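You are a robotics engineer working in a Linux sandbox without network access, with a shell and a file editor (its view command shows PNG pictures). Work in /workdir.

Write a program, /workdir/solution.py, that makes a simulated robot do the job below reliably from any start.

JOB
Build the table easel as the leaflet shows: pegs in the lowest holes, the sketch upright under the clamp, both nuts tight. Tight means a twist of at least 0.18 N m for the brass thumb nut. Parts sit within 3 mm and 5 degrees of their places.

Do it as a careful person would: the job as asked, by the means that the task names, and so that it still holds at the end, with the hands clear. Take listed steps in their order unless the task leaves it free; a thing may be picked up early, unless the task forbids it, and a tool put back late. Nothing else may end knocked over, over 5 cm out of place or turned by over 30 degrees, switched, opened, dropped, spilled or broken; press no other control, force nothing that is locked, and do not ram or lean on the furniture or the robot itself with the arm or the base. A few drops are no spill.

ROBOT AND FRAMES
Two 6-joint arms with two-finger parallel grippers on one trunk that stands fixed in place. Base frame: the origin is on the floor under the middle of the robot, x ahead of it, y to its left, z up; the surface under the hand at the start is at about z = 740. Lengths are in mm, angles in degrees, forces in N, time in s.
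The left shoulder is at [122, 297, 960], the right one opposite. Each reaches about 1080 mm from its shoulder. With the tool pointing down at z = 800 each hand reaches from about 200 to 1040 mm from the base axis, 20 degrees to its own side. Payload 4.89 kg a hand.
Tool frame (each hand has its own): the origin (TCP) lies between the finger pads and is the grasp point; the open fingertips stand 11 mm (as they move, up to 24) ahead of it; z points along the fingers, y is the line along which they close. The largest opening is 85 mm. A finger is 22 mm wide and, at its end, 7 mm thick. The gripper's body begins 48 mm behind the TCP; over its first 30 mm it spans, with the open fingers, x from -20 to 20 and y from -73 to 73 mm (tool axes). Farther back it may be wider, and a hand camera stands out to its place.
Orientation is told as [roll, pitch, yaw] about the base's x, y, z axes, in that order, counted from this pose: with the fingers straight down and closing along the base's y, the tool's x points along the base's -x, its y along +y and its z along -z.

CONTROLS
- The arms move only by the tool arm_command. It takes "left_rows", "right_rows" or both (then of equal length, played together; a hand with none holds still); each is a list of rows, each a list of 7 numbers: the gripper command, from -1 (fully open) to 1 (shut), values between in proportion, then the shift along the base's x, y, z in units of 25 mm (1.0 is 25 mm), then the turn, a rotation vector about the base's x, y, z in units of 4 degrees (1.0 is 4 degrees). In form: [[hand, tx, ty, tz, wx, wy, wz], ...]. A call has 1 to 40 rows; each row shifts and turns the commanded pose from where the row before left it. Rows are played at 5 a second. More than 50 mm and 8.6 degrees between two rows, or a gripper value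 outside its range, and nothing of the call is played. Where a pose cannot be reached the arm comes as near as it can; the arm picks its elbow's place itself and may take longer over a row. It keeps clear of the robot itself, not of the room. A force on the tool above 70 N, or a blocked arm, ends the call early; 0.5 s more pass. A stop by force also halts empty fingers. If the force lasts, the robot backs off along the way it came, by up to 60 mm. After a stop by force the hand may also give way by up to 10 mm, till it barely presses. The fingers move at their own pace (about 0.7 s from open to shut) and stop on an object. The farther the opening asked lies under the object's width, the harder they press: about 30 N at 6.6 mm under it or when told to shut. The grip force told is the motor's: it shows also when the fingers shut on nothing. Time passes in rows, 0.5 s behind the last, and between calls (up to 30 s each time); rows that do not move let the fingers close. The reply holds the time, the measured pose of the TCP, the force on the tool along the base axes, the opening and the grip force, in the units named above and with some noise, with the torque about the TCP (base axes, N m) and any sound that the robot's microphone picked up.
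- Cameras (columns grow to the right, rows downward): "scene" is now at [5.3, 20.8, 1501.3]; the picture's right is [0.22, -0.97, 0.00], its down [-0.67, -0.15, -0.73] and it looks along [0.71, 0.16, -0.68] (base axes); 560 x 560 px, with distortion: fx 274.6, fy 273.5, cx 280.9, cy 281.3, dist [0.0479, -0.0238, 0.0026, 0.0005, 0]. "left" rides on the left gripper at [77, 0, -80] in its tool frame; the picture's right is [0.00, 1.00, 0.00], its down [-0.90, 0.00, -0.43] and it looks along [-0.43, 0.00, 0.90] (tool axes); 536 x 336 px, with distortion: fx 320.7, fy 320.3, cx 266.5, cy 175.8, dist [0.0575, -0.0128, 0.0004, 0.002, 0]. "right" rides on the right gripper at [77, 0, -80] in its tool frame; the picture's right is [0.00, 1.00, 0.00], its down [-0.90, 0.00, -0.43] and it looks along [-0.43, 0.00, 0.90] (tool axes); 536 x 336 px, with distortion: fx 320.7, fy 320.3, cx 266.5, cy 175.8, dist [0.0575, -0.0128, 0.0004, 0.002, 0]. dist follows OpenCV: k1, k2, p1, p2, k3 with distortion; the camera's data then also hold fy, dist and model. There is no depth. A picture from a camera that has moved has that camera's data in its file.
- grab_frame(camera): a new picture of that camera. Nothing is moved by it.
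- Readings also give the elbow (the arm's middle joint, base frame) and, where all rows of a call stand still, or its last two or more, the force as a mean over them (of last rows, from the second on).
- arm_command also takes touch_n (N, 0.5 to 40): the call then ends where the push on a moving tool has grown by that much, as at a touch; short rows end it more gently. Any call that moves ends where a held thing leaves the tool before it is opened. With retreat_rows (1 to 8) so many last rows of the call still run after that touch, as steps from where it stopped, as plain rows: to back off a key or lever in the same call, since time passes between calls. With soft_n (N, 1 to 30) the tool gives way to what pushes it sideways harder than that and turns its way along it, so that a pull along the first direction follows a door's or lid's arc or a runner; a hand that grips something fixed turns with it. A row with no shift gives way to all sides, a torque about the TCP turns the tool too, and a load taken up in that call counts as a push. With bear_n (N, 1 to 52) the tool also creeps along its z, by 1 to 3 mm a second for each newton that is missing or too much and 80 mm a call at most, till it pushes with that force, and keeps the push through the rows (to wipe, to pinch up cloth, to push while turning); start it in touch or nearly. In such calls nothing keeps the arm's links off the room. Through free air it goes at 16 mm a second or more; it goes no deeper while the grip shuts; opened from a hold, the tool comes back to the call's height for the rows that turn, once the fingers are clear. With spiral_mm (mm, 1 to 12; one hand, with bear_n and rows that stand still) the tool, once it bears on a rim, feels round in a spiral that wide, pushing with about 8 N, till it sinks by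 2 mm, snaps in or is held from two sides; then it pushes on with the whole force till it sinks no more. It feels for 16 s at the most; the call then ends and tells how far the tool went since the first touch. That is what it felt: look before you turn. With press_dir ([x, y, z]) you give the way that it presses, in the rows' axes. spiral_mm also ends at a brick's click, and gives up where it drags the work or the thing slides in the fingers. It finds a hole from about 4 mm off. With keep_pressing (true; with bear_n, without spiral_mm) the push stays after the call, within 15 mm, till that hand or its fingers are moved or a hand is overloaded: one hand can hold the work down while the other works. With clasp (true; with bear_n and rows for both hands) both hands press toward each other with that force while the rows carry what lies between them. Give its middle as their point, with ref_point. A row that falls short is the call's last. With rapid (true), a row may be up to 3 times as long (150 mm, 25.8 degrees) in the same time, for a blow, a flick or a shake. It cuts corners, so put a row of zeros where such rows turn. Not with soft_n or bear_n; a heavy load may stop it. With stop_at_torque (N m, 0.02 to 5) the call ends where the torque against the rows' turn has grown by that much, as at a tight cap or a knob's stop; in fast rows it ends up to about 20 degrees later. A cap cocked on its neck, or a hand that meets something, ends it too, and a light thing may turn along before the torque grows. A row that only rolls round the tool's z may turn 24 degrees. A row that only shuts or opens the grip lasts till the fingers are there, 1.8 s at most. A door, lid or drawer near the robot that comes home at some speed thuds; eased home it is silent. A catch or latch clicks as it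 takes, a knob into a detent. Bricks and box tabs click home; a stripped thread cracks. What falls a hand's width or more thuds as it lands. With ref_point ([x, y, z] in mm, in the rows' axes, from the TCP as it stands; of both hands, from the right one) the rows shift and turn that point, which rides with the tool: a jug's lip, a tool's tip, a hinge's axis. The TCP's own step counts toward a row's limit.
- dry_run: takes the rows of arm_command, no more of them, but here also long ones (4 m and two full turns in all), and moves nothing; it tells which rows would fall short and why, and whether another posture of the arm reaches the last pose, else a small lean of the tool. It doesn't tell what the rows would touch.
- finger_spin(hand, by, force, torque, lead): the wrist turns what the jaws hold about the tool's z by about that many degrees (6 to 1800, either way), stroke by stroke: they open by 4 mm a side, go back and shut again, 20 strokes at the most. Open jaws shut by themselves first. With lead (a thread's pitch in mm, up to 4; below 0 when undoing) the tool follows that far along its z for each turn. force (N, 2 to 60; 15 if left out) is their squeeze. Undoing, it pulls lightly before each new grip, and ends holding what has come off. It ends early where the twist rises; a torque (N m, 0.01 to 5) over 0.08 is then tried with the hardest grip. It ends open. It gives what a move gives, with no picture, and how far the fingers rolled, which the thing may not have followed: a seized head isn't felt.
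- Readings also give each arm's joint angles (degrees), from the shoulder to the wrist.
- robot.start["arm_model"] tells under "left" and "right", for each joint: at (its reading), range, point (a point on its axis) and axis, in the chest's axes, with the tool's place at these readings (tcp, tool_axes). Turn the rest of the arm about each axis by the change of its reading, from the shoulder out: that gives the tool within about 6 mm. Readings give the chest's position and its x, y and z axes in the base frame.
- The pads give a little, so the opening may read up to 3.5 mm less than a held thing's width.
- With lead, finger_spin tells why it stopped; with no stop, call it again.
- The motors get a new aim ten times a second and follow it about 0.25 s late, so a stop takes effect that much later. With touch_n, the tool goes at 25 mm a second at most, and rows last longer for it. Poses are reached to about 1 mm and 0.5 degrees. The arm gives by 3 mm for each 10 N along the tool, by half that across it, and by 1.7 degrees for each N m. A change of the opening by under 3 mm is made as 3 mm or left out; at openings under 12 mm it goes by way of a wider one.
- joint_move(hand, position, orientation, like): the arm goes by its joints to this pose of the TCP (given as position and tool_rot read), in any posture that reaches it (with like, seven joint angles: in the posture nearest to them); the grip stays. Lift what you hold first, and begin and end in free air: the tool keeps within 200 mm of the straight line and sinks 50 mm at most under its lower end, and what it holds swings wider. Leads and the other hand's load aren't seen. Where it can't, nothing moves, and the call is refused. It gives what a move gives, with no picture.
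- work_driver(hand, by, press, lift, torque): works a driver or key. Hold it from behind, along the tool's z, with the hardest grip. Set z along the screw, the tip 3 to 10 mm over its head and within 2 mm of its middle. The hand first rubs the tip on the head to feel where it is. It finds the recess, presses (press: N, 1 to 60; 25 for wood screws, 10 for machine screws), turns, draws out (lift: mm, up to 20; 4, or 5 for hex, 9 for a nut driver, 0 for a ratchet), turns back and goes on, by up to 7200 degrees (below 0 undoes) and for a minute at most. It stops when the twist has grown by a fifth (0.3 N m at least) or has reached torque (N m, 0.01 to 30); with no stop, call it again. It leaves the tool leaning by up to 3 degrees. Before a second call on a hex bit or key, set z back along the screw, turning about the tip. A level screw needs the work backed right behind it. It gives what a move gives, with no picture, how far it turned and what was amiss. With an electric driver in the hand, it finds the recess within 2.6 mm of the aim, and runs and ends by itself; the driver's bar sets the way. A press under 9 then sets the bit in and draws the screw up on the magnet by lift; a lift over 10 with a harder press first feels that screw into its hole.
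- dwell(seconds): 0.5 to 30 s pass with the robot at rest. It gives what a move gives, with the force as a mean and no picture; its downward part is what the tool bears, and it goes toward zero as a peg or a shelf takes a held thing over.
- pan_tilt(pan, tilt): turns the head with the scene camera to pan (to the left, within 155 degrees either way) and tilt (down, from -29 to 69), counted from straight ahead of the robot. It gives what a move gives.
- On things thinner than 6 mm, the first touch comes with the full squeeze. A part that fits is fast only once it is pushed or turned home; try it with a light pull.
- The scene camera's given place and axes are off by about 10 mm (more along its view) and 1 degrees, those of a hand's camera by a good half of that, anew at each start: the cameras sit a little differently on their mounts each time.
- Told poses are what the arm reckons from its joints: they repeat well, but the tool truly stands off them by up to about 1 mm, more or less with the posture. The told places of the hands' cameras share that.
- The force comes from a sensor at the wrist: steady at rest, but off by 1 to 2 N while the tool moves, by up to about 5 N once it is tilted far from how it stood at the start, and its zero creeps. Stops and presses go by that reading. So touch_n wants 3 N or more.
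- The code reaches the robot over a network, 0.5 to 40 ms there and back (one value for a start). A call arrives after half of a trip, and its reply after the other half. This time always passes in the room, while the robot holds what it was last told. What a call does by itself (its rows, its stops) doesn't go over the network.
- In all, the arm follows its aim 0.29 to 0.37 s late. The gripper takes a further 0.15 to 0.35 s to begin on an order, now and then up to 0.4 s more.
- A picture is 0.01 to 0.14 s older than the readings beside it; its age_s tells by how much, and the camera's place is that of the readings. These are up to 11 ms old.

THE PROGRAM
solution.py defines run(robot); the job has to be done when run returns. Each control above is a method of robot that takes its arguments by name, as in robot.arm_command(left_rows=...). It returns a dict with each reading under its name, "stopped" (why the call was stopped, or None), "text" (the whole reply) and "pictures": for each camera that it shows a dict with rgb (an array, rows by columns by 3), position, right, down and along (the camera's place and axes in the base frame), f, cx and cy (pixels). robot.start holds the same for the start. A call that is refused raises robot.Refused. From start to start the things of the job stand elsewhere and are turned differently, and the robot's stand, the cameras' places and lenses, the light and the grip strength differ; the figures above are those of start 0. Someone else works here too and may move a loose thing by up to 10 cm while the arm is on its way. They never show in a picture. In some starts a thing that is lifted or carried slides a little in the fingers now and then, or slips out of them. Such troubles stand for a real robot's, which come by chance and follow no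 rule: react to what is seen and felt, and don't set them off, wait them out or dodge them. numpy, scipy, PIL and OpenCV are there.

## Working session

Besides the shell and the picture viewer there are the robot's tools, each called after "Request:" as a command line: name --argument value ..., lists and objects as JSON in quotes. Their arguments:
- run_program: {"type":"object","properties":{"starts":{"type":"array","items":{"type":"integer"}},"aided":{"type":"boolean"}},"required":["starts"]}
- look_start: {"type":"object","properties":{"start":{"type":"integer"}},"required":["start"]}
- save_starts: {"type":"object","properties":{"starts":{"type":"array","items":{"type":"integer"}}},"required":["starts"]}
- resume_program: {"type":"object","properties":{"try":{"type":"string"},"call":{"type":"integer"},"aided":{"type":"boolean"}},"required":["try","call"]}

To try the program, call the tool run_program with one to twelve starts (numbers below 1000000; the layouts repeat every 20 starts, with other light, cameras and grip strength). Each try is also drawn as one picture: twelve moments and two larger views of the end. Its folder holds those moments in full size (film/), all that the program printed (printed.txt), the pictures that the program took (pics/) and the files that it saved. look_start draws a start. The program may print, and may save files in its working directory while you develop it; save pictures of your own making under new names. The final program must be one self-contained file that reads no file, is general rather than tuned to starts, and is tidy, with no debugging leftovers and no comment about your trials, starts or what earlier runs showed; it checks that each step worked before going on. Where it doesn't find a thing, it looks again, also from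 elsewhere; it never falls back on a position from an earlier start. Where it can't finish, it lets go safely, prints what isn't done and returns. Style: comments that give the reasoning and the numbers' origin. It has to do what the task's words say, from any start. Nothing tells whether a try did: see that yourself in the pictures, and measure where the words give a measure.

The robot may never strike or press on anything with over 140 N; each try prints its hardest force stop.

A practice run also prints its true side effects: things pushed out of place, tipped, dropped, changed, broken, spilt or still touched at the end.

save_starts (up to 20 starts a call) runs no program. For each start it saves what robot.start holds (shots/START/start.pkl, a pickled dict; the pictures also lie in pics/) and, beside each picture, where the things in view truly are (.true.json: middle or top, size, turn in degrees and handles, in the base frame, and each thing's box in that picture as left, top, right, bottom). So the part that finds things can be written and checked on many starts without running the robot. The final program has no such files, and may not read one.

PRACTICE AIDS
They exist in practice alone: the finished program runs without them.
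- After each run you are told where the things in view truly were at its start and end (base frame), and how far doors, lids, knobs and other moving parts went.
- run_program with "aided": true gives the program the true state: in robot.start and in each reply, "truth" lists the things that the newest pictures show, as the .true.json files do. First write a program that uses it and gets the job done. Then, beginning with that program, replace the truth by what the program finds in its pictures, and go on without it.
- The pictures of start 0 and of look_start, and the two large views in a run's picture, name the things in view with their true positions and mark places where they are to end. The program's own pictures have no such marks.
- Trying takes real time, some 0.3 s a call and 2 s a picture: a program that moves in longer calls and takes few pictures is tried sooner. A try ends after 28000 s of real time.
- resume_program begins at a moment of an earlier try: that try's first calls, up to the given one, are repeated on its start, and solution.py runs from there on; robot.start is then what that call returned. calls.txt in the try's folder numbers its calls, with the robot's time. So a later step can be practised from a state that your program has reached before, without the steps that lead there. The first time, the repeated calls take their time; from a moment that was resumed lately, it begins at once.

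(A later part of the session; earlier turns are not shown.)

Request:
run_program --starts '[65,66,67,68,69,70]' --aided true

```text
start 65: the program ran to its end; ended at 1157 s after 538 calls; force stops 0; side effects: none; picture: runs/034_start65/film.png
truly, at the start (base frame, mm): easel base middle [932.0, 49.0, 770.0], turned -175.0 degrees; canvas ledge middle [689.0, 314.0, 749.0], turned -86.0 degrees; sketched canvas middle [866.0, -171.0, 811.0], turned -80.0 degrees; canvas clamp middle [839.0, 271.0, 749.0], turned -84.0 degrees; top rail middle [858.0, 476.0, 746.0], turned -99.0 degrees; steel water cup middle [735.0, 87.0, 765.0], turned 91.0 degrees; easel upright middle [583.0, 435.0, 748.0], turned -1.0 degrees; ledge peg middle [561.0, -305.0, 764.0], turned 68.0 degrees; brass washer middle [588.0, -53.0, 769.0], turned -105.0 degrees; easel upright middle [627.0, 383.0, 748.0], turned 1.0 degrees; ledge peg middle [698.0, -190.0, 764.0], turned -15.0 degrees; brass washer middle [574.0, -106.0, 769.0], turned -105.0 degrees; brass thumb nut middle [551.0, -177.0, 767.0], turned -105.0 degrees; brass thumb nut middle [605.0, -192.0, 767.0], turned -105.0 degrees; small parts block middle [593.0, -126.0, 754.0], turned -105.0 degrees; canvas holder middle [866.0, -171.0, 755.0], turned -80.0 degrees
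truly, at the end (base frame, mm): easel base middle [604.0, 148.0, 770.0], turned -68.0 degrees; canvas ledge middle [689.0, 314.0, 749.0], turned -86.0 degrees; sketched canvas middle [866.0, -171.0, 811.0], turned -80.0 degrees; canvas clamp middle [839.0, 271.0, 749.0], turned -84.0 degrees; top rail middle [858.0, 476.0, 746.0], turned -99.0 degrees; steel water cup middle [739.0, 89.0, 765.0], turned 88.0 degrees; easel upright middle [670.0, 110.0, 888.0], turned -68.0 degrees; ledge peg middle [600.0, 211.0, 832.0], turned -44.0 degrees; brass washer middle [588.0, -53.0, 769.0], turned -105.0 degrees; easel upright middle [626.0, 221.0, 888.0], turned 111.0 degrees; ledge peg middle [625.0, -57.0, 767.0], turned 44.0 degrees; brass washer middle [574.0, -106.0, 769.0], turned -105.0 degrees; brass thumb nut middle [551.0, -177.0, 767.0], turned -105.0 degrees; brass thumb nut middle [605.0, -192.0, 767.0], turned -105.0 degrees
forcing ['upright', 'peg', 'washer', 'nut', 'cup']
While setting the base: forced drop of the upright.
While fitting the peg: forced drop of the peg.
While fitting the peg: no hand can bring a peg to its place.
While fitting the peg: no hand can bring a peg to its place.
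While fitting the peg: no hand can bring a peg to its place.
While fitting the peg: no hand can bring a peg to its place.
While fitting the peg: no hand can bring a peg to its place.
While fitting the peg: no hand can bring a peg to its place.
Not done: fitting the peg; fitting the ledge; fitting the canvas; fitting the clamp; fitting the rail; fitting the washer; fitting the washer; fitting the nut; fitting the nut; fitting the cup.

start 66: the program ran to its end; ended at 1545 s after 785 calls; force stops 0; side effects: none; picture: runs/034_start66/film.png
truly, at the start (base frame, mm): easel base middle [816.0, 26.0, 770.0], turned -82.0 degrees; canvas ledge middle [752.0, 315.0, 749.0], turned -89.0 degrees; sketched canvas middle [828.0, -266.0, 811.0], turned -109.0 degrees; canvas clamp middle [822.0, 295.0, 749.0], turned -90.0 degrees; top rail middle [879.0, 314.0, 746.0], turned -90.0 degrees; steel water cup middle [669.0, 1.0, 765.0], turned -102.0 degrees; easel upright middle [575.0, 291.0, 748.0], turned 7.0 degrees; ledge peg middle [767.0, -135.0, 764.0], turned -99.0 degrees; brass washer middle [640.0, -261.0, 769.0], turned -90.0 degrees; easel upright middle [639.0, 329.0, 748.0], turned 5.0 degrees; ledge peg middle [695.0, -151.0, 764.0], turned 86.0 degrees; brass washer middle [640.0, -316.0, 769.0], turned -90.0 degrees; brass thumb nut middle [636.0, -391.0, 767.0], turned -90.0 degrees; brass thumb nut middle [692.0, -391.0, 767.0], turned -90.0 degrees; small parts block middle [664.0, -331.0, 754.0], turned -90.0 degrees; canvas holder middle [828.0, -266.0, 755.0], turned -109.0 degrees
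truly, at the end (base frame, mm): easel base middle [616.0, -1.0, 770.0], turned -90.0 degrees; canvas ledge middle [781.0, -42.0, 769.0], turned -92.0 degrees; sketched canvas middle [898.0, -13.0, 765.0], turned -105.0 degrees; canvas clamp middle [823.0, 295.0, 749.0], turned -90.0 degrees; top rail middle [876.0, 314.0, 746.0], turned -90.0 degrees; steel water cup middle [600.0, -480.0, 765.0], turned 130.0 degrees; easel upright middle [816.0, -102.0, 757.0], turned -90.0 degrees; ledge peg middle [757.0, -102.0, 779.0], turned 81.0 degrees; brass washer middle [640.0, -261.0, 769.0], turned -90.0 degrees; easel upright middle [821.0, 17.0, 757.0], turned -91.0 degrees; ledge peg middle [762.0, 18.0, 779.0], turned -118.0 degrees; brass washer middle [640.0, -316.0, 769.0], turned -90.0 degrees; brass thumb nut middle [636.0, -391.0, 767.0], turned -90.0 degrees; brass thumb nut middle [692.0, -391.0, 767.0], turned -90.0 degrees
forcing ['ledge', 'peg', 'washer', 'nut', 'cup']
While setting the base: forced drop of the cup.
While fitting the peg: forced drop of the peg.
While fitting the ledge: forced drop of the ledge.
While fitting the clamp: the clamp sticks 9 mm short of its place.
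While fitting the clamp: the clamp sticks 11 mm short of its place.
While fitting the clamp: the easel is not where it was.
While fitting the clamp: the easel is not where it was.
While fitting the clamp: the easel is not where it was.
While fitting the clamp: the easel is not where it was.
Not done: fitting the clamp; fitting the rail; fitting the washer; fitting the washer; fitting the nut; fitting the nut; fitting the cup.

start 67: the program ran to its end; ended at 1452 s after 726 calls; force stops 0; side effects: none; picture: runs/034_start67/film.png
truly, at the start (base frame, mm): easel base middle [677.0, -16.0, 770.0], turned -66.0 degrees; canvas ledge middle [650.0, 279.0, 749.0], turned -86.0 degrees; sketched canvas middle [709.0, -315.0, 811.0], turned -109.0 degrees; canvas clamp middle [726.0, 270.0, 749.0], turned -90.0 degrees; top rail middle [802.0, 309.0, 746.0], turned -73.0 degrees; steel water cup middle [470.0, -336.0, 765.0], turned 32.0 degrees; easel upright middle [497.0, 214.0, 748.0], turned 9.0 degrees; ledge peg middle [833.0, -71.0, 764.0], turned 4.0 degrees; brass washer middle [553.0, -217.0, 769.0], turned -93.0 degrees; easel upright middle [581.0, 326.0, 748.0], turned -4.0 degrees; ledge peg middle [866.0, -226.0, 764.0], turned -84.0 degrees; brass washer middle [550.0, -272.0, 769.0], turned -93.0 degrees; brass thumb nut middle [543.0, -347.0, 767.0], turned -93.0 degrees; brass thumb nut middle [599.0, -349.0, 767.0], turned -93.0 degrees; small parts block middle [574.0, -288.0, 754.0], turned -93.0 degrees; canvas holder middle [709.0, -315.0, 755.0], turned -109.0 degrees
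truly, at the end (base frame, mm): 
forcing ['rail', 'peg', 'washer', 'nut', 'cup']
While fitting the peg: forced drop of the peg.
While fitting the rail: forced drop of the rail.
While fitting the washer: forced drop of the washer.
While fitting the nut: forced drop of the nut.
While fitting the nut: no hand can bring a nut to its place.
While fitting the nut: no hand can bring a nut to its place.
While fitting the nut: no hand can bring a nut to its place.
While fitting the nut: no hand can bring a nut to its place.
While fitting the nut: no hand can bring a nut to its place.
While fitting the nut: no hand can bring a nut to its place.
Not done: fitting the nut; fitting the cup.

start 68: the program ran to its end; ended at 1699 s after 796 calls; force stops 0; side effects: none; picture: runs/034_start68/film.png
truly, at the start (base frame, mm): easel base middle [692.0, -49.0, 770.0], turned 160.0 degrees; canvas ledge middle [723.0, 120.0, 749.0], turned 179.0 degrees; sketched canvas middle [800.0, -282.0, 811.0], turned -69.0 degrees; canvas clamp middle [715.0, 286.0, 749.0], turned -109.0 degrees; top rail middle [811.0, 295.0, 746.0], turned -85.0 degrees; steel water cup middle [491.0, 28.0, 765.0], turned -113.0 degrees; easel upright middle [476.0, 262.0, 748.0], turned 8.0 degrees; ledge peg middle [869.0, -120.0, 764.0], turned -12.0 degrees; brass washer middle [617.0, -220.0, 769.0], turned -96.0 degrees; easel upright middle [536.0, 330.0, 748.0], turned -1.0 degrees; ledge peg middle [522.0, -54.0, 764.0], turned 177.0 degrees; brass washer middle [611.0, -274.0, 769.0], turned -96.0 degrees; brass thumb nut middle [599.0, -349.0, 767.0], turned -96.0 degrees; brass thumb nut middle [654.0, -355.0, 767.0], turned -96.0 degrees; small parts block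 middle [633.0, -292.0, 754.0], turned -96.0 degrees
truly, at the end (base frame, mm): easel base middle [635.0, -50.0, 770.0], turned -90.0 degrees; canvas ledge middle [665.0, -50.0, 846.0], turned -90.0 degrees; sketched canvas middle [670.0, -48.0, 912.0], turned -90.0 degrees; canvas clamp middle [691.0, -49.0, 976.0], turned -90.0 degrees; top rail middle [705.0, -49.0, 998.0], turned 90.0 degrees; steel water cup middle [585.0, -131.0, 774.0], turned -48.0 degrees; easel upright middle [682.0, 10.0, 888.0], turned -90.0 degrees; ledge peg middle [654.0, -109.0, 831.0], turned 88.0 degrees; easel upright middle [682.0, -109.0, 888.0], turned -90.0 degrees; brass thumb nut middle [707.0, -109.0, 1014.0], turned 167.0 degrees; brass thumb nut middle [707.0, 10.0, 1014.0], turned 126.0 degrees
forcing ['rail', 'peg', 'washer', 'nut', 'cup']
While fitting the upright: the upright has slipped out of the fingers.
While fitting the peg: forced drop of the peg.
While fitting the peg: the peg has slipped out of the fingers.
While fitting the rail: forced drop of the rail.
While fitting the washer: forced drop of the washer.
While fitting the nut: forced drop of the nut.
While fitting the nut: the nut has slipped out of the fingers.
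While fitting the cup: forced drop of the cup.
The easel is built.

start 69: the program ran to its end; ended at 712 s after 439 calls; force stops 0; side effects: none; picture: runs/034_start69/film.png
truly, at the start (base frame, mm): easel base middle [631.0, 122.0, 770.0], turned -179.0 degrees; canvas ledge middle [907.0, 143.0, 749.0], turned 162.0 degrees; sketched canvas middle [904.0, -28.0, 811.0], turned -100.0 degrees; canvas clamp middle [737.0, 431.0, 749.0], turned -78.0 degrees; top rail middle [846.0, 450.0, 746.0], turned -82.0 degrees; steel water cup middle [543.0, -47.0, 765.0], turned 104.0 degrees; easel upright middle [532.0, 382.0, 748.0], turned 5.0 degrees; ledge peg middle [534.0, 13.0, 764.0], turned 11.0 degrees; brass washer middle [633.0, -59.0, 769.0], turned -89.0 degrees; easel upright middle [656.0, 430.0, 748.0], turned 2.0 degrees; ledge peg middle [790.0, -22.0, 764.0], turned 148.0 degrees; brass washer middle [634.0, -114.0, 769.0], turned -89.0 degrees; brass thumb nut middle [631.0, -189.0, 767.0], turned -89.0 degrees; brass thumb nut middle [687.0, -188.0, 767.0], turned -89.0 degrees; small parts block middle [658.0, -128.0, 754.0], turned -89.0 degrees
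truly, at the end (base frame, mm): easel base middle [615.0, 139.0, 770.0], turned -110.0 degrees; canvas ledge middle [907.0, 143.0, 749.0], turned 162.0 degrees; sketched canvas middle [904.0, -28.0, 811.0], turned -100.0 degrees; canvas clamp middle [737.0, 431.0, 749.0], turned -78.0 degrees; top rail middle [846.0, 450.0, 746.0], turned -82.0 degrees; steel water cup middle [543.0, -47.0, 765.0], turned 104.0 degrees; easel upright middle [638.0, 67.0, 888.0], turned -110.0 degrees; ledge peg middle [534.0, 13.0, 764.0], turned 11.0 degrees; brass washer middle [633.0, -59.0, 769.0], turned -89.0 degrees; easel upright middle [709.0, 176.0, 792.0], turned -112.0 degrees; ledge peg middle [790.0, -22.0, 764.0], turned 148.0 degrees; brass washer middle [634.0, -114.0, 769.0], turned -89.0 degrees; brass thumb nut middle [631.0, -189.0, 767.0], turned -89.0 degrees; brass thumb nut middle [687.0, -188.0, 767.0], turned -89.0 degrees
forcing ['clamp', 'peg', 'washer', 'nut', 'cup']
While fitting the upright: the upright sticks 35 mm short of its place.
While fitting the upright: the upright sticks 30 mm short of its place.
While fitting the upright: the upright is not seen in its place.
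While fitting the upright: no upright is in sight.
While fitting the upright: no upright is in sight.
While fitting the upright: no upright is in sight.
Not done: fitting the upright; fitting the peg; fitting the peg; fitting the ledge; fitting the canvas; fitting the clamp; fitting the rail; fitting the washer; fitting the washer; fitting the nut; fitting the nut; fitting the cup.

start 70: the program ran to its end; ended at 1334 s after 623 calls; force stops 0; side effects: none; picture: runs/034_start70/film.png
truly, at the start (base frame, mm): easel base middle [947.0, 27.0, 770.0], turned -166.0 degrees; canvas ledge middle [679.0, 411.0, 749.0], turned -89.0 degrees; sketched canvas middle [806.0, -231.0, 811.0], turned -88.0 degrees; canvas clamp middle [777.0, 324.0, 749.0], turned -83.0 degrees; top rail middle [845.0, 370.0, 746.0], turned -90.0 degrees; steel water cup middle [663.0, -22.0, 765.0], turned -105.0 degrees; easel upright middle [577.0, 401.0, 748.0], turned 2.0 degrees; ledge peg middle [558.0, -217.0, 764.0], turned 132.0 degrees; brass washer middle [664.0, -142.0, 769.0], turned -100.0 degrees; easel upright middle [625.0, 399.0, 748.0], turned 0.0 degrees; ledge peg middle [599.0, 98.0, 764.0], turned 5.0 degrees; brass washer middle [654.0, -196.0, 769.0], turned -100.0 degrees; brass thumb nut middle [637.0, -269.0, 767.0], turned -100.0 degrees; brass thumb nut middle [692.0, -279.0, 767.0], turned -100.0 degrees; small parts block middle [675.0, -215.0, 754.0], turned -100.0 degrees; canvas holder middle [806.0, -231.0, 755.0], turned -88.0 degrees
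truly, at the end (base frame, mm): easel base middle [579.0, 1.0, 770.0], turned -75.0 degrees; canvas ledge middle [679.0, 411.0, 749.0], turned -89.0 degrees; sketched canvas middle [806.0, -231.0, 811.0], turned -88.0 degrees; canvas clamp middle [777.0, 324.0, 749.0], turned -83.0 degrees; top rail middle [845.0, 370.0, 746.0], turned -90.0 degrees; steel water cup middle [497.0, -259.0, 762.0], turned -94.0 degrees; easel upright middle [586.0, 166.0, 764.0], turned 105.0 degrees; ledge peg middle [583.0, 64.0, 832.0], turned 93.0 degrees; brass washer middle [664.0, -142.0, 769.0], turned -100.0 degrees; easel upright middle [609.0, 71.0, 888.0], turned -75.0 degrees; ledge peg middle [641.0, 199.0, 761.0], turned 65.0 degrees; brass washer middle [654.0, -196.0, 769.0], turned -100.0 degrees; brass thumb nut middle [637.0, -269.0, 767.0], turned -100.0 degrees; brass thumb nut middle [692.0, -279.0, 767.0], turned -100.0 degrees
forcing ['clamp', 'peg', 'washer', 'nut', 'cup']
While setting the base: forced drop of the cup.
While setting the base: forced drop of the peg.
While fitting the peg: the peg is not seen in the fingers.
While fitting the peg: the peg is not seen in the fingers.
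While fitting the peg: the peg is not seen in the fingers.
While fitting the peg: the peg has slipped out of the fingers.
While fitting the peg: no peg is in sight.
While fitting the peg: no hand can bring a peg to its place.
Not done: fitting the peg; fitting the ledge; fitting the canvas; fitting the clamp; fitting the rail; fitting the washer; fitting the washer; fitting the nut; fitting the nut; fitting the cup.
```

```bash
cd /workdir/dev; grep -v "  spot\|  found\|  seat \|  arrived" /workdir/runs/034_start69/log.txt | sed -e 's/  */ /g' | awk '/take upright/{n++} n>=2' | cut -c1-150 | grep -v "^ *[0-9.]* \[" | head -70
```

```text
 153.4 take upright left merit -1.0 cost 1.0 opening 44
 158.2 sight upright [ 0.66 -0.91 0.54 -0. -0. 0. ] 0.80
 161.0 down [ 0.93 -0.45 0.33 0.1 -0.2 -0. ] [ 0.9 -1.2 0.6] None 
 162.6 shut [ 0.64 -0.36 0.22 0.2 0.1 -0. ] 22.00 31.20 [ 0.34 -1.41 0.44]
 169.2 in hand [-0.55 0.01 -0.03 -0. 0. 0.05] 0.61
 169.2 loose [-0.38 -1.26 2.97] 0.80 0.80
 169.2 SLID
 169.2 easel [ 0.22 0.64 0.21 0. 0. -0.11] 0.88
 169.2 mate [ 0.1 -0.13 -0.15 -0.1 0. -0.02] 0.85 top [-0. 0. 0.]
 170.8 in hand [ 0.03 -0.01 -0.08 0. -0.01 -0. ] 0.50
 170.8 loose [ 0.77 -1.96 10.2 ] 0.77 0.76
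 170.8 SLID
 170.8 mate [ 0.1 -0.35 -0.36 -0.08 -0.03 0.04] 0.89 top [-0. 0. 0.]
 177.9 stuck 0 0 34.50
 184.9 stuck 1.90 0.00 34.52
 192.0 stuck -1.90 0.00 34.74
 199.0 stuck 0.95 1.65 34.69
 206.1 stuck -0.95 -1.65 35.05
 213.2 stuck -0.95 1.65 34.72
 220.3 stuck 0.95 -1.65 34.68
 221.1 TROUBLE the upright sticks 35 mm short of its place 
 227.1 in hand [-0.04 0.02 -0.03 0. -0. 0.01] 0.52
 227.1 loose [ -1.35 2.62 -10.97] 0.77 0.71
 227.1 SLID
 234.2 # left ['stopped in row 31 (left hand): TOUCH'] [-0.2 -1.3 -0.4] 22.00
 234.2 set down [0.18 0.15 2.07] [-0.7 -1.5 -0.3] stopped in row 31 (left hand): the force on the tool changed by as much as was asked; the commanded 
 295.5 hunt upright 0.83 [657.78 429.49 746.21] 5
 295.5 close 0.79 [657.78 429.45 746.79] tilt 90.00
 295.5 == checkpoint 104
 295.5 take upright left merit -1.0 cost 1.0 opening 44
 304.2 sight upright [ 0.44 -1. 0.08 0. -0. 0.06] 0.80
 307.1 down [-0.16 0.31 0.23 -0.11 0.2 0.01] [ 0.3 -1.7 0.3] None 
 308.7 shut [ 0.04 0.22 0.15 -0.11 0.2 0.01] 22.00 31.20 [ 0.45 -1.55 0.73]
 315.2 in hand [ 0.05 -0.01 0.06 -0. 0.02 0.1 ] 0.50
 315.2 loose [-0.07 -5.36 5.68] 0.78 0.76
 315.2 SLID
 315.2 easel [-0.26 2.41 -0.39 -0. -0. 0.13] 0.85
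 315.2 mate [-0.04 -0.15 -0.13 -0.01 -0.01 0.01] 0.83 top [-0. 0. 0.]
 317.1 in hand [ 0.07 0.01 -0.02 0. -0. 0.02] 0.55
 317.1 loose [1.34 1.73 8.31] 0.75 0.70
 317.1 SLID
 317.1 mate [-0.05 0.94 0.9 0.09 0.04 -0.05] 0.88 top [ 0. -0. 0.]
 329.6 stuck 0 0 31.50
 341.8 stuck 1.90 0.00 30.28
 341.8 TROUBLE the upright sticks 30 mm short of its place 
 348.2 in hand [ 0.9 -0.03 0. -0. -0. 0.01] 0.45
 348.2 loose [ -0.93 0.52 -14.88] 0.77 0.76
 348.2 SLID
 355.7 # left ['stopped in row 32 (left hand): TOUCH'] [ 0.2 -0.6 -0.4] 22.00
 355.7 set down [ 0.57 -0.29 1.62] [ 0.4 -1.8 1.2] stopped in row 32 (left hand): the force on the tool changed by as much as was asked; the commanded
 418.8 hunt upright 0.81 [657.23 430.74 746.21] 5
 418.8 close 0.79 [657.76 430.1 746.94] tilt 90.00
 418.8 == checkpoint 204
 418.8 take upright left merit -1.0 cost 1.0 opening 44
 427.3 sight upright [ 0.48 -0.85 0.14 0. 0. 0.02] 0.80
 430.4 down [ 0.62 -0.44 0.63 -0.35 -0.1 -0.06] [ 0.7 -1.5 0.1] None 
 432.2 shut [ 0.61 -0.44 0.49 -0.35 -0.1 -0.06] 22.00 30.10 [ 0.47 -1.48 0.37]
 438.8 in hand [-0.71 -0.05 0.06 -0. 0.01 0.14] 0.56
 438.8 loose [-0.41 -1.69 3.53] 0.76 0.75
 438.8 SLID
 438.8 easel [-0.28 1.69 0.22 0. 0. -0.09] 0.85
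 438.8 mate [ 0.07 -0.1 -0.12 -0.07 -0.01 0.01] 0.80 top [-0. -0. 0.]
 440.6 in hand [ 0.03 -0. -0.07 0. -0. -0.01] 0.46
 440.6 loose [ 0.77 -1.72 10.4 ] 0.77 0.76
 440.6 SLID
 440.6 mate [-0.36 0.39 0.38 0.03 -0.01 0.02] 0.88 top [-0. -0. -0.]
 453.1 stuck 0 0 31.98
 471.9 result [-0.71 0.01 -2.23 -0.02 0.11 0.02] 0.12 [np.float64(0.12), np.float64(0.08), np.float64(0.02)]
 484.4 result [-0.41 -3.87 -0.53 -0.94 0.08 -0.12] 0.16 [np.float64(0.16), np.float64(0.17), np.float64(0.16)]
 484.4 TROUBLE the upright is not seen in its place 
```

```bash
cd /workdir/dev && grep -v "  spot\|  found\|  seat \|  arrived" /workdir/runs/034_start66/log.txt | sed -e 's/  */ /g' | awk '/take canvas/{n++} n>=1' | cut -c1-150 | head -75
```

```text
 732.9 take canvas right merit 0.0 cost 0.0 opening 38
 740.6 sight canvas [-0.08 0.03 -0.08 0. -0. 0.06] 0.90
 743.7 down [-1.26 0.65 -0.3 -0.3 0. -0.09] [-0.3 -0.2 -0.1] None 
 745.6 shut [-1.29 0.56 -0.5 -0.3 0. -0.09] 15.60 40.50 [-0.17 -0.43 0.58]
 754.2 in hand [ 0.01 -0.14 -0.1 0.01 -0.01 0.08] 0.71
 754.2 loose [ 0.02 -0.37 -0.29] 0.71 0.71
 754.2 easel [-1.67 -1.31 1.08 -0. -0. -0.23] 0.83
 754.2 mate [ 0.01 -0.05 -0. 0.07 0.02 -0. ] 0.47 top [ 0.09 -0.3 -0. ]
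 754.2 mate [-0.93 0.16 0.12 0.04 0.24 -0.01] 0.78 top [-0.03 0.02 0.11]
 760.3 [-0.54 -1.3 7.77 -0.64 0.26 0.39] [0. 0. 0.] [0. 0. 0.] 15.60
 761.1 [-0.34 -1.11 5.73 -0.54 0.26 0.39] [-0.1 0.48 1.72] [-0.06 -0.01 0. ] 15.60
 762.0 [-0.34 -1.47 3.32 -0.54 0.26 0.39] [0.3 0.37 1.8 ] [-0.05 0.08 -0. ] 15.60
 762.8 [-0.44 -1.27 0.71 -0.54 0.26 0.39] [-0.5 -0.05 1.31] [ 0.03 -0.12 -0.01] 15.60
 763.7 [-0.24 -1.2 -0.71 -0.54 0.26 0.39] [-0.4 0.37 2.82] [-0.07 -0.06 -0.02] 15.60
 764.5 [ 0.05 -1.24 -2.08 -0.44 0.07 0.35] [-0.69 -0.16 5.57] [ 0.07 -0.27 -0.01] 15.60
 768.6 result [-0.13 0.62 -1.74 -0.24 0.11 0.4 ] 0.80 [np.float64(0.8), np.float64(0.8), np.float64(0.84)]
 768.6 == checkpoint 9
 768.6 take clamp left merit -4.0 cost 4.0 opening 72
 776.7 sight clamp [-0.16 0.41 0.36 0. -0. 0.07] 0.98
 779.6 down [ 0.02 0.31 0.32 -0.1 -0.31 0.02] [ 0.2 -0.1 -0.2] None 
 782.1 shut [ 0.02 0.23 0.2 -0.1 -0.31 0.02] 51.30 40.40 [ 0.18 -0.09 -0.21]
 789.8 in hand [-0.18 0.36 -0.11 0. -0.01 -0.08] 0.58
 789.8 loose [-0.23 -1.11 0.88] 0.60 0.59
 789.8 easel [0.14 0.52 0.28 0. 0. 0.12] 0.76
 789.8 mate [-0.04 0.06 0. 0.02 0.01 0. ] 0.44 top [ 0. -0.01 -0. ]
 789.8 mate [-0.1 -0.07 0.28 -0.06 0.03 -0. ] 0.76 top [0.03 0.14 0.28]
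 792.6 in hand [-0.2 0.37 -0.12 0. -0.01 -0.07] 0.58
 792.6 loose [-0.24 -0.83 0.57] 0.60 0.60
 792.6 mate [-0.75 0.43 0.07 0.27 0.18 0.02] 0.81 top [-0.06 -0.58 0.07]
 792.6 mate [-0.09 -0.08 0.26 -0.05 0.03 -0. ] 0.77 top [0.05 0.26 0.54]
 800.0 [-0.17 -0.32 50.98 -0.11 0.1 0.01] [0. 0. 0.] [0. 0. 0.] 51.30
 800.8 [ 0.72 -0. 48.5 -0.01 0.1 0.01] [ 0.2 -0.57 0.3 ] [0.08 0. 0. ] 51.30
 801.6 [ 0.82 -0.2 46.33 -0.01 0.1 0.01] [ 0. -0.22 0.06] [ 0.02 -0.01 -0. ] 51.30
 802.5 [ 0.57 0.11 42.92 -0.11 0.2 0.03] [ 0. -0.76 0.26] [ 0.11 -0.01 -0.04] 51.30
 803.8 [ 0.8 -0.21 31.35 -0.11 0.1 0.01] [-0.2 -0.49 -0.09] [ 0.08 -0.05 0.01] 51.30
 805.0 [ 0.89 -0.61 22.01 -0.01 0.1 0.01] [ 0. -0.41 0.02] [ 0.07 -0.01 0.02] 51.30
 805.9 [ 0.84 0.15 18.89 -0.11 0.2 0.03] [0.1 0.26 0.25] [-0.05 0.02 0. ] 51.30
 806.7 [ 1.08 -0.55 16.42 -0.01 0.1 0.01] [ 0. -0.23 0.16] [0.05 0.01 0. ] 51.30
 807.6 [ 0.77 -0.04 14.28 -0.01 0.1 0.01] [-0.4 -0.73 0.06] [ 0.14 -0.05 -0.02] 51.30
 808.6 [ 0.97 -0.49 9.63 0.19 0.1 0.01] [-0.29 -0.31 5.34] [ 0.14 -0.04 0. ] 51.30
 809.5 [ 0.76 -0.38 8.41 1.09 0.09 0.11] [-0.49 -0.19 6.28] [ 0.13 -0.04 -0.01] 51.30
 809.5 stuck 0 0 8.41
 814.6 [-0.14 -0.22 11.42 0.19 0.08 0.11] [0. 0. 0.] [0. 0. 0.] 51.30
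 815.4 [0.05 0.82 9.09 0.39 0.08 0.11] [-0.19 -0.35 3.4 ] [ 0.07 -0.03 0.02] 51.30
 816.3 [0.45 0.99 8.63 0.59 0.08 0.11] [ 0.11 -0.15 6.59] [0.04 0.05 0.04] 51.30
 816.3 stuck 1.90 0.00 8.63
 821.4 [ 0.35 0.74 11.48 0.09 0.07 0.21] [0. 0. 0.] [0. 0. 0.] 51.30
 822.2 [0.45 0.23 9.26 0.29 0.07 0.21] [0.1 0.77 3.41] [-0.08 0.09 0.04] 51.30
 823.1 [0.24 0.42 8.92 0.59 0.07 0.21] [-0.19 0.39 7.51] [0.03 0.12 0.04] 51.30
 823.1 stuck -1.90 0.00 8.92
 828.1 [ 0.1 -0.02 11.43 -0.01 0.06 0.2 ] [0. 0. 0.] [0. 0. 0.] 51.30
 829.0 [ 0.3 -0.34 8.74 0.19 0.07 0.21] [-0.1 0.44 4.06] [ 0. -0.04 0.02] 51.30
 829.8 [0.5 0.13 8.34 0.39 0.07 0.21] [-0.18 -1.06 7.64] [ 0.06 -0.03 0.03] 51.30
 829.8 stuck 0.95 1.65 8.34
 834.9 [-0.4 -0.36 11.77 -0.01 0.06 0.2 ] [0. 0. 0.] [0. 0. 0.] 51.30
 835.9 [-0.3 -0.34 9.67 0.29 0.07 0.21] [0. 0.58 4.39] [-0.02 0.04 0.02] 51.30
 836.8 [-0.41 0.23 9.29 0.49 0.07 0.21] [-0.09 0.63 8.37] [0.03 0.05 0.02] 51.30
 836.8 stuck -0.95 -1.65 9.29
 841.8 [-0.7 0.16 12.59 -0.01 0.06 0.2 ] [0. 0. 0.] [0. 0. 0.] 51.30
 842.9 [-0.6 0.19 8.93 0.09 0.07 0.21] [ 0.11 -0.95 4.4 ] [0.03 0.06 0.01] 51.30
 843.8 [-0.5 0.46 8.49 0.29 0.07 0.21] [ 0.02 -1.47 8.17] [0.07 0.06 0.02] 51.30
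 843.8 stuck -0.95 1.65 8.49
 848.8 [-0.4 0.03 11.98 0.29 0.07 0.21] [0. 0. 0.] [0. 0. 0.] 51.30
 849.9 [-0. 0.09 9.17 0.59 0.07 0.21] [0.21 0.01 4.18] [ 0.01 0.02 -0.01] 51.30
 850.7 [0.19 0.13 8.89 0.79 0.07 0.21] [0.11 0.28 8.1 ] [ 0.05 0.02 -0.01] 51.30
 850.7 stuck 0.95 -1.65 8.89
 851.6 TROUBLE the clamp sticks 9 mm short of its place 
 858.4 in hand [-0.17 0.29 -0.08 0. -0. -0.06] 0.57
 858.4 loose [-0.23 -0.92 0.74] 0.60 0.59
 865.5 # left ['stopped in row 31 (left hand): TOUCH'] [0.1 0. 0.1] 51.30
 865.5 set down [0.44 0.68 3.07] [0. 0.2 1.4] stopped in row 31 (left hand): the force on the tool changed by as much as was asked; the commanded pose
 933.7 hunt clamp 0.82 [822.75 294.72 746.81] 5
 933.7 close 0.92 [822.22 294.91 747.47] tilt 0.00
 958.1 hunt cup 0.88 [ 599.92 -479.09 763.01] 5
 958.1 close 0.88 [ 599.91 -479.33 763.82] tilt 0.00
```

```bash
cd /workdir/dev && ls /workdir/runs/034_start69/ | grep "^s0" | head -20; ls /workdir/runs/034_start66/ | grep "^s0" | tr '\n' ' '; cat mont.py; python3 - <<'E'
import cv2,glob
from mont import mont
a=sorted(glob.glob('/workdir/runs/034_start69/s*_line_upright.jpg'))
b=sorted(glob.glob('/workdir/runs/034_start66/s*_done_canvas.jpg'))+sorted(glob.glob('/workdir/runs/034_start66/s*_line_clamp.jpg'))[:1]
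mont([cv2.imread(f) for f in a[2:4]+b],'/workdir/m0.png',2,.85)
E
```

```text
s001_sight_base.jpg
s002_sight_upright.jpg
s003_line_upright.jpg
s004_line_upright.jpg
s005_done_upright.jpg
s006_sight_upright.jpg
s007_line_upright.jpg
s008_line_upright.jpg
s009_trouble.jpg
s010_hunt_upright.jpg
s011_sight_upright.jpg
s012_line_upright.jpg
s013_line_upright.jpg
s014_trouble.jpg
s015_hunt_upright.jpg
s016_sight_upright.jpg
s017_line_upright.jpg
s018_line_upright.jpg
s019_done_upright.jpg
s020_done_upright.jpg
s001_sight_cup.jpg s002_trouble.jpg s003_hunt_cup.jpg s004_sight_cup.jpg s005_sight_base.jpg s006_sight_upright.jpg s007_line_upright.jpg s008_line_upright.jpg s009_done_upright.jpg s010_sight_upright.jpg s011_line_upright.jpg s012_line_upright.jpg s013_done_upright.jpg s014_sight_peg.jpg s015_trouble.jpg s016_hunt_cup.jpg s017_hunt_peg.jpg s018_hunt_peg.jpg s019_sight_peg.jpg s020_line_peg.jpg s021_line_peg.jpg s022_line_peg.jpg s023_done_peg.jpg s024_sight_peg.jpg s025_line_peg.jpg s026_line_peg.jpg s027_line_peg.jpg s028_done_peg.jpg s029_sight_ledge.jpg s030_trouble.jpg s031_hunt_ledge.jpg s032_hunt_cup.jpg s033_sight_ledge.jpg s034_line_ledge.jpg s035_done_ledge.jpg s036_sight_canvas.jpg s037_line_canvas.jpg s038_done_canvas.jpg s039_sight_clamp.jpg s040_line_clamp.jpg s041_line_clamp.jpg s042_trouble.jpg s043_hunt_clamp.jpg s044_hunt_cup.jpg s045_sight_clamp.jpg s046_line_clamp.jpg s047_line_clamp.jpg s048_trouble.jpg s049_hunt_clamp.jpg s050_hunt_cup.jpg s051_sight_clamp.jpg s052_lost.jpg s053_trouble.jpg s054_hunt_clamp.jpg s055_hunt_cup.jpg s056_sight_clamp.jpg s057_lost.jpg s058_trouble.jpg s059_hunt_clamp.jpg s060_hunt_cup.jpg s061_sight_clamp.jpg s062_lost.jpg s063_trouble.jpg s064_hunt_clamp.jpg s065_hunt_cup.jpg s066_sight_clamp.jpg s067_lost.jpg s068_trouble.jpg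 import sys,cv2,numpy as np
def mont(files,out,cols=3,scale=1.0,flip=True,crop=None,gain=1.0):
    ims=[]
    for f in files:
        im=cv2.imread(f) if isinstance(f,str) else f
        if flip: im=im[::-1,::-1]
        if crop: im=im[crop[1]:crop[3],crop[0]:crop[2]]
        im=cv2.resize(np.ascontiguousarray(im),None,fx=scale,fy=scale,interpolation=cv2.INTER_CUBIC if scale>=1 else cv2.INTER_AREA)
        im=np.clip(im*gain,0,255).astype(np.uint8)
        if isinstance(f,str): cv2.putText(im,f.split('/')[-1][:-4],(4,14),0,.5,(0,255,255),1)
        ims.append(im)
    H=max(i.shape[0] for i in ims);W=max(i.shape[1] for i in ims)
    ims=[cv2.copyMakeBorder(i,0,H-i.shape[0],0,W-i.shape[1],0) for i in ims]
    while len(ims)%cols: ims.append(np.zeros_like(ims[0]))
    cv2.imwrite(out,np.vstack([np.hstack(ims[i:i+cols]) for i in range(0,len(ims),cols)]))
```

View /workdir/m0.png

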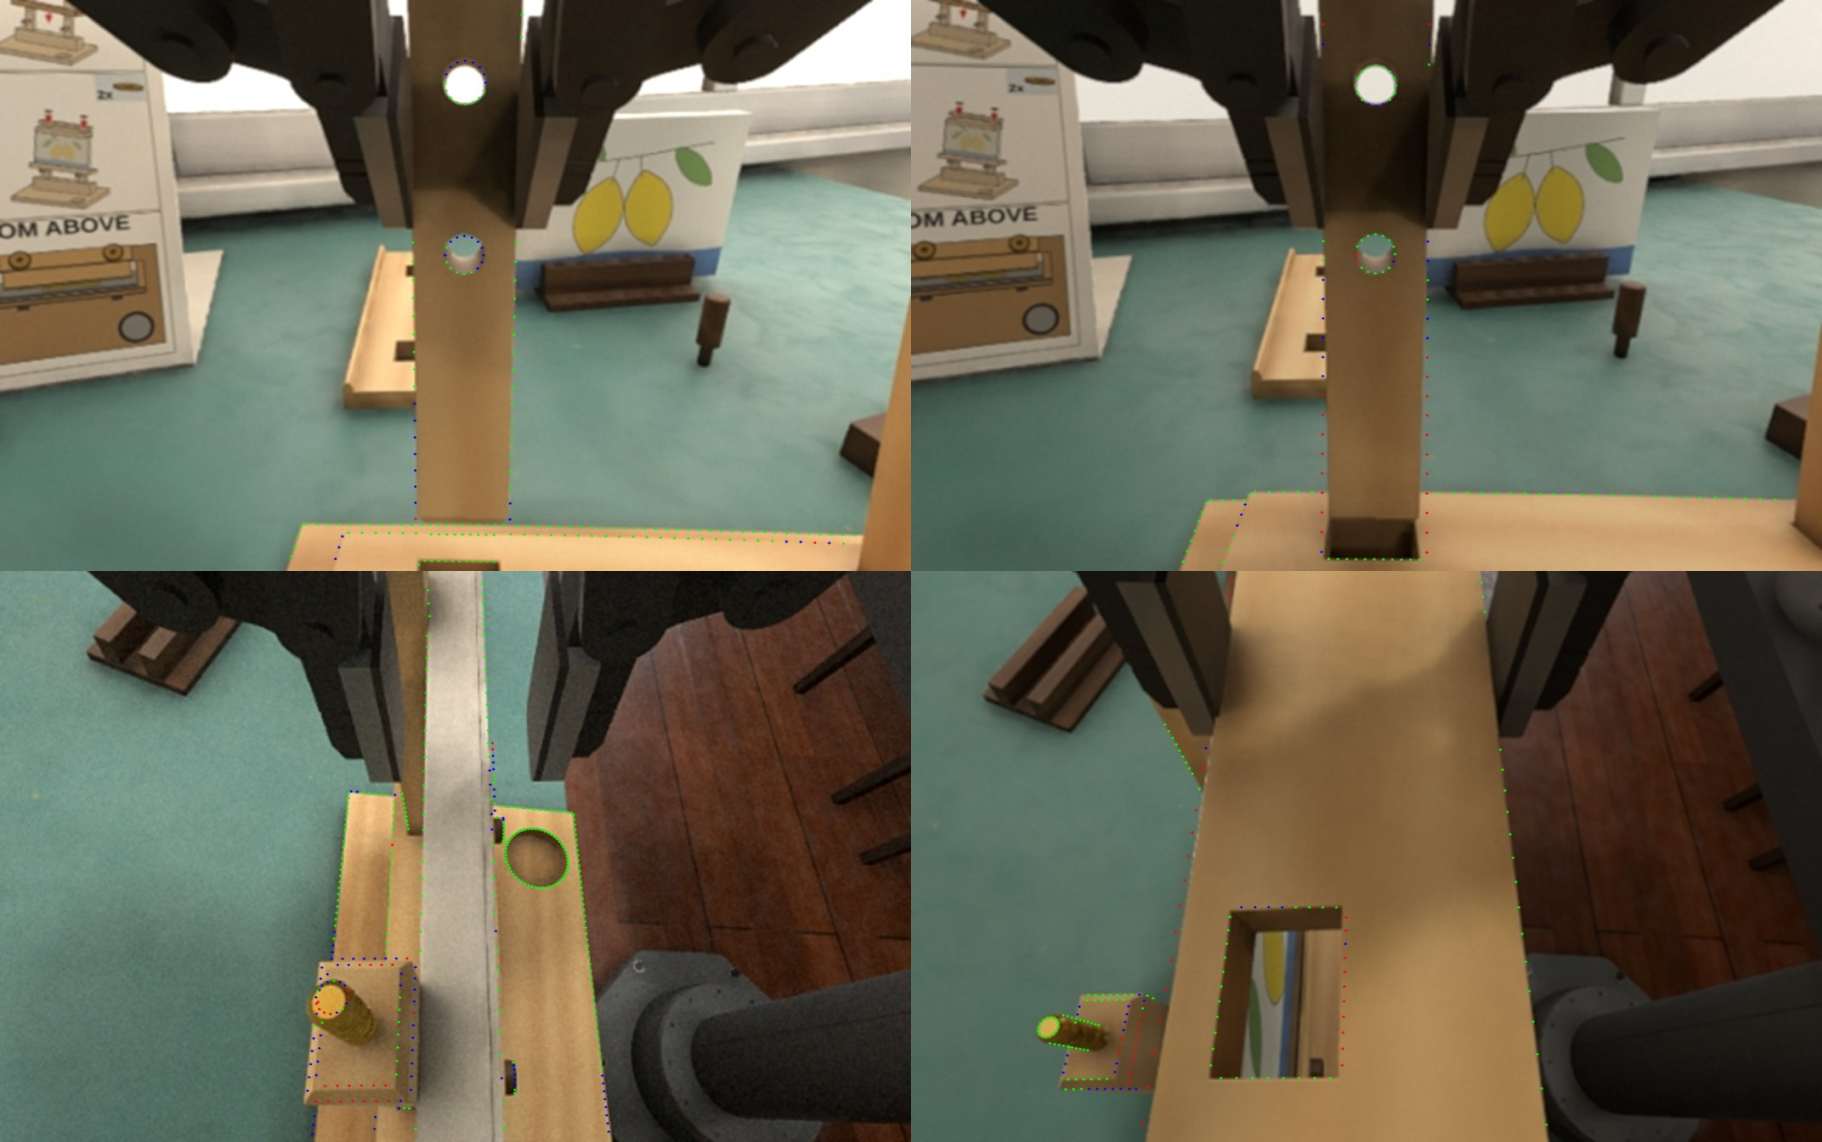

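```bash
cd /workdir/dev && grep -v "  spot\|  found\|  seat \|  arrived" /workdir/runs/034_start66/log.txt | sed -e 's/  */ /g' > /tmp/l.txt; grep "result\|depth" /tmp/l.txt | cut -c1-90; awk '$1>670 && $1<733' /tmp/l.txt | cut -c1-120 | tail -24; awk '$1>960 && $1<1050' /tmp/l.txt | cut -c1-120 | grep -v "^ *[0-9.]* \[" ; python3 - <<'E'
import cv2,glob
from mont import mont
mont([f'/workdir/runs/034_start66/{n}.jpg' for n in ('s035_done_ledge','s037_line_canvas','s041_line_clamp','s042_trouble','s046_line_clamp','s048_trouble')],'/workdir/m0.png',2,.7)
E
```

```text
 276.3 result [ 0.16 0.08 0.58 0.32 -0.08 0.02] 0.95 [np.float64(0.95), np.float64(0.37), 
 311.4 result [ 0.04 0.1 1.36 0.35 0.04 -0.01] 0.95 [np.float64(0.95), np.float64(0.95), n
 492.6 depth 0.56
 496.9 result [ 0.55 0.17 0.91 -0.13 0.02 0. ] 0.71 [np.float64(0.71), np.float64(0.67), n
 552.4 depth 0.41
 556.7 result [-0.72 0.37 0.04 0.07 -0.11 -0. ] 0.80 [np.float64(0.8), np.float64(0.63), n
 732.9 result [-0.07 -1.17 -1.1 0.14 -0.19 0.3 ] 0.89 [np.float64(0.89), np.float64(0.91),
 768.6 result [-0.13 0.62 -1.74 -0.24 0.11 0.4 ] 0.80 [np.float64(0.8), np.float64(0.8), n
 700.9 mate [-0.4 0.7 -0.08 0.29 0.08 0.04] 0.80 top [-0.09 -0.38 -0.08]
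 700.9 mate [-0.28 -0.1 0.03 -0.02 0.06 -0.02] 0.80 top [-0.05 -0.04 0.03]
 707.6 [ 0.15 0.06 184.47 -0.09 -0.12 0.14] [0. 0. 0.] [0. 0. 0.] 50.10
 708.5 [ -0.16 0.74 181.45 -0.09 -0.12 0.14] [-0.1 -0.23 0.16] [0.02 0. 0.03] 50.10
 709.3 [ 0.24 0.1 178.98 -0.09 -0.12 0.14] [-0.6 -0.29 0.45] [0.04 0.03 0.04] 50.10
 710.2 [ -0.56 0.53 176.21 -0.09 -0.12 0.14] [-0.4 0.2 0.55] [-0.03 0.05 -0.04] 50.10
 711.6 [ -0.27 0.42 161.52 -0.09 -0.12 0.14] [-0.6 -0.27 0.36] [ 0.03 -0.02 0.08] 50.10
 712.5 [ -0.17 -0.13 159.08 -0.09 -0.12 0.14] [-0.1 -0.23 0.16] [0.03 0.01 0.04] 50.10
 713.3 [ -0.08 0.47 156.54 -0.09 -0.12 0.14] [-0.2 -0.19 0.47] [0. 0.06 0.01] 50.10
 714.2 [ -0.18 0.09 153.72 -0.09 -0.12 0.14] [-0.5 0.16 0.23] [-0.02 0. -0.03] 50.10
 715.6 [ -0.39 0.09 135.8 -0.09 -0.12 0.14] [-0.7 0.04 0.82] [ 0. 0.08 -0.02] 50.10
 717.1 [ -0.1 -0.32 117.89 -0.09 -0.12 0.14] [-0.3 -0.55 0.71] [0.08 0.1 0.15] 50.10
 718.5 [ 0.08 -1.24 99.99 -0.09 -0.12 0.14] [ 0. -0.49 0.42] [0.06 0.09 0.11] 50.10
 720.0 [-0.43 -0.69 81.87 -0.09 -0.12 0.14] [-0.1 0.08 0.12] [ 0.01 0.01 -0.01] 50.10
 721.5 [-0.24 -1.12 64.06 -0.09 -0.12 0.14] [-0.5 -0.35 0.24] [ 0.05 -0.03 0.06] 50.10
 722.9 [ 0.24 -1.31 46.1 -0.09 -0.12 0.14] [-0.8 -0.45 0.73] [0.04 0.03 0.07] 50.10
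 724.4 [-0.77 -1.56 27.31 -0.09 -0.12 0.14] [ 0.2 -0.15 0.28] [0.02 0.04 0.07] 50.10
 725.8 [-0.39 -1.36 9.93 -0.09 -0.12 0.14] [-0.4 -0.43 0.12] [ 0.05 -0.03 0.11] 50.10
 727.1 [ 0.06 -1.59 0.21 -0.14 -0.23 0.15] [-0.7 -0.44 1.24] [0.01 0.06 0.07] 50.10
 727.9 [ 0.1 -1.33 -0.2 -0.15 -0.52 0.02] [-0.49 -1.17 3.95] [-0.03 0.13 0.07] 50.10
 728.8 [ 0.21 -1.77 -0.56 -0.08 -0.83 0.06] [-0.79 -1.79 9.23] [-0.04 0.51 0.15] 50.10
 732.9 result [-0.07 -1.17 -1.1 0.14 -0.19 0.3 ] 0.89 [np.float64(0.89), np.float64(0.91), np.float64(0.63)]
 732.9 == checkpoint 8
 732.9 take canvas right merit 0.0 cost 0.0 opening 38
 972.3 sight clamp [-0.12 0.09 0.09 0. 0. -0.03] 0.98
 975.4 down [ 0.21 0.19 0.08 0.1 -0.05 0.36] [0.1 0.5 0.3] None 
 977.3 shut [ 0.21 0.14 -0.23 0. -0.05 0.36] 51.30 40.80 [-0.06 0.27 0.2 ]
 984.8 in hand [-0.34 0.03 -0.39 -0. -0.03 0.01] 0.61
 984.8 loose [-0.33 -1.04 0.29] 0.71 0.70
 984.8 easel [-0.25 -0.69 0.25 0. 0. -0.25] 0.73
 984.8 mate [ 0.04 -0.07 0. -0.02 -0.01 -0. ] 0.47 top [-0.06 -0.57 0.07]
 984.8 mate [ 0.03 0.06 0.25 -0.02 -0. -0. ] 0.71 top [0.08 0.38 0.79]
 987.6 in hand [-0.42 0.41 0.19 0. 0.02 -0.05] 0.61
 987.6 loose [-0.45 -0.17 0.62] 0.60 0.59
 987.6 mate [ 0.32 -0.33 -0.04 -0.13 -0.06 0.01] 0.76 top [ 0.04 -0.41 0.03]
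 987.6 mate [ 0.01 0.06 0.24 -0.02 0. 0. ] 0.71 top [0.1 0.51 1.03]
1003.5 stuck 0 0 10.50
1003.5 TROUBLE the clamp sticks 11 mm short of its place 
1010.3 # left ['heard: thud'] [-0.4 -0.4 -2.5] 51.30
1010.3 in hand [-0.33 0.16 -0.41 0. -0.04 0.07] 0.65
1010.3 loose [-0.3 -0.59 -0.27] 0.69 0.68
1017.5 # left ['stopped in row 31 (left hand): TOUCH'] [-0.6 0.1 0.5] 51.30
1017.5 set down [-0.24 0.74 2.82] [-0.3 0.4 1.5] stopped in row 31 (left hand): the force on the tool changed by as much
```

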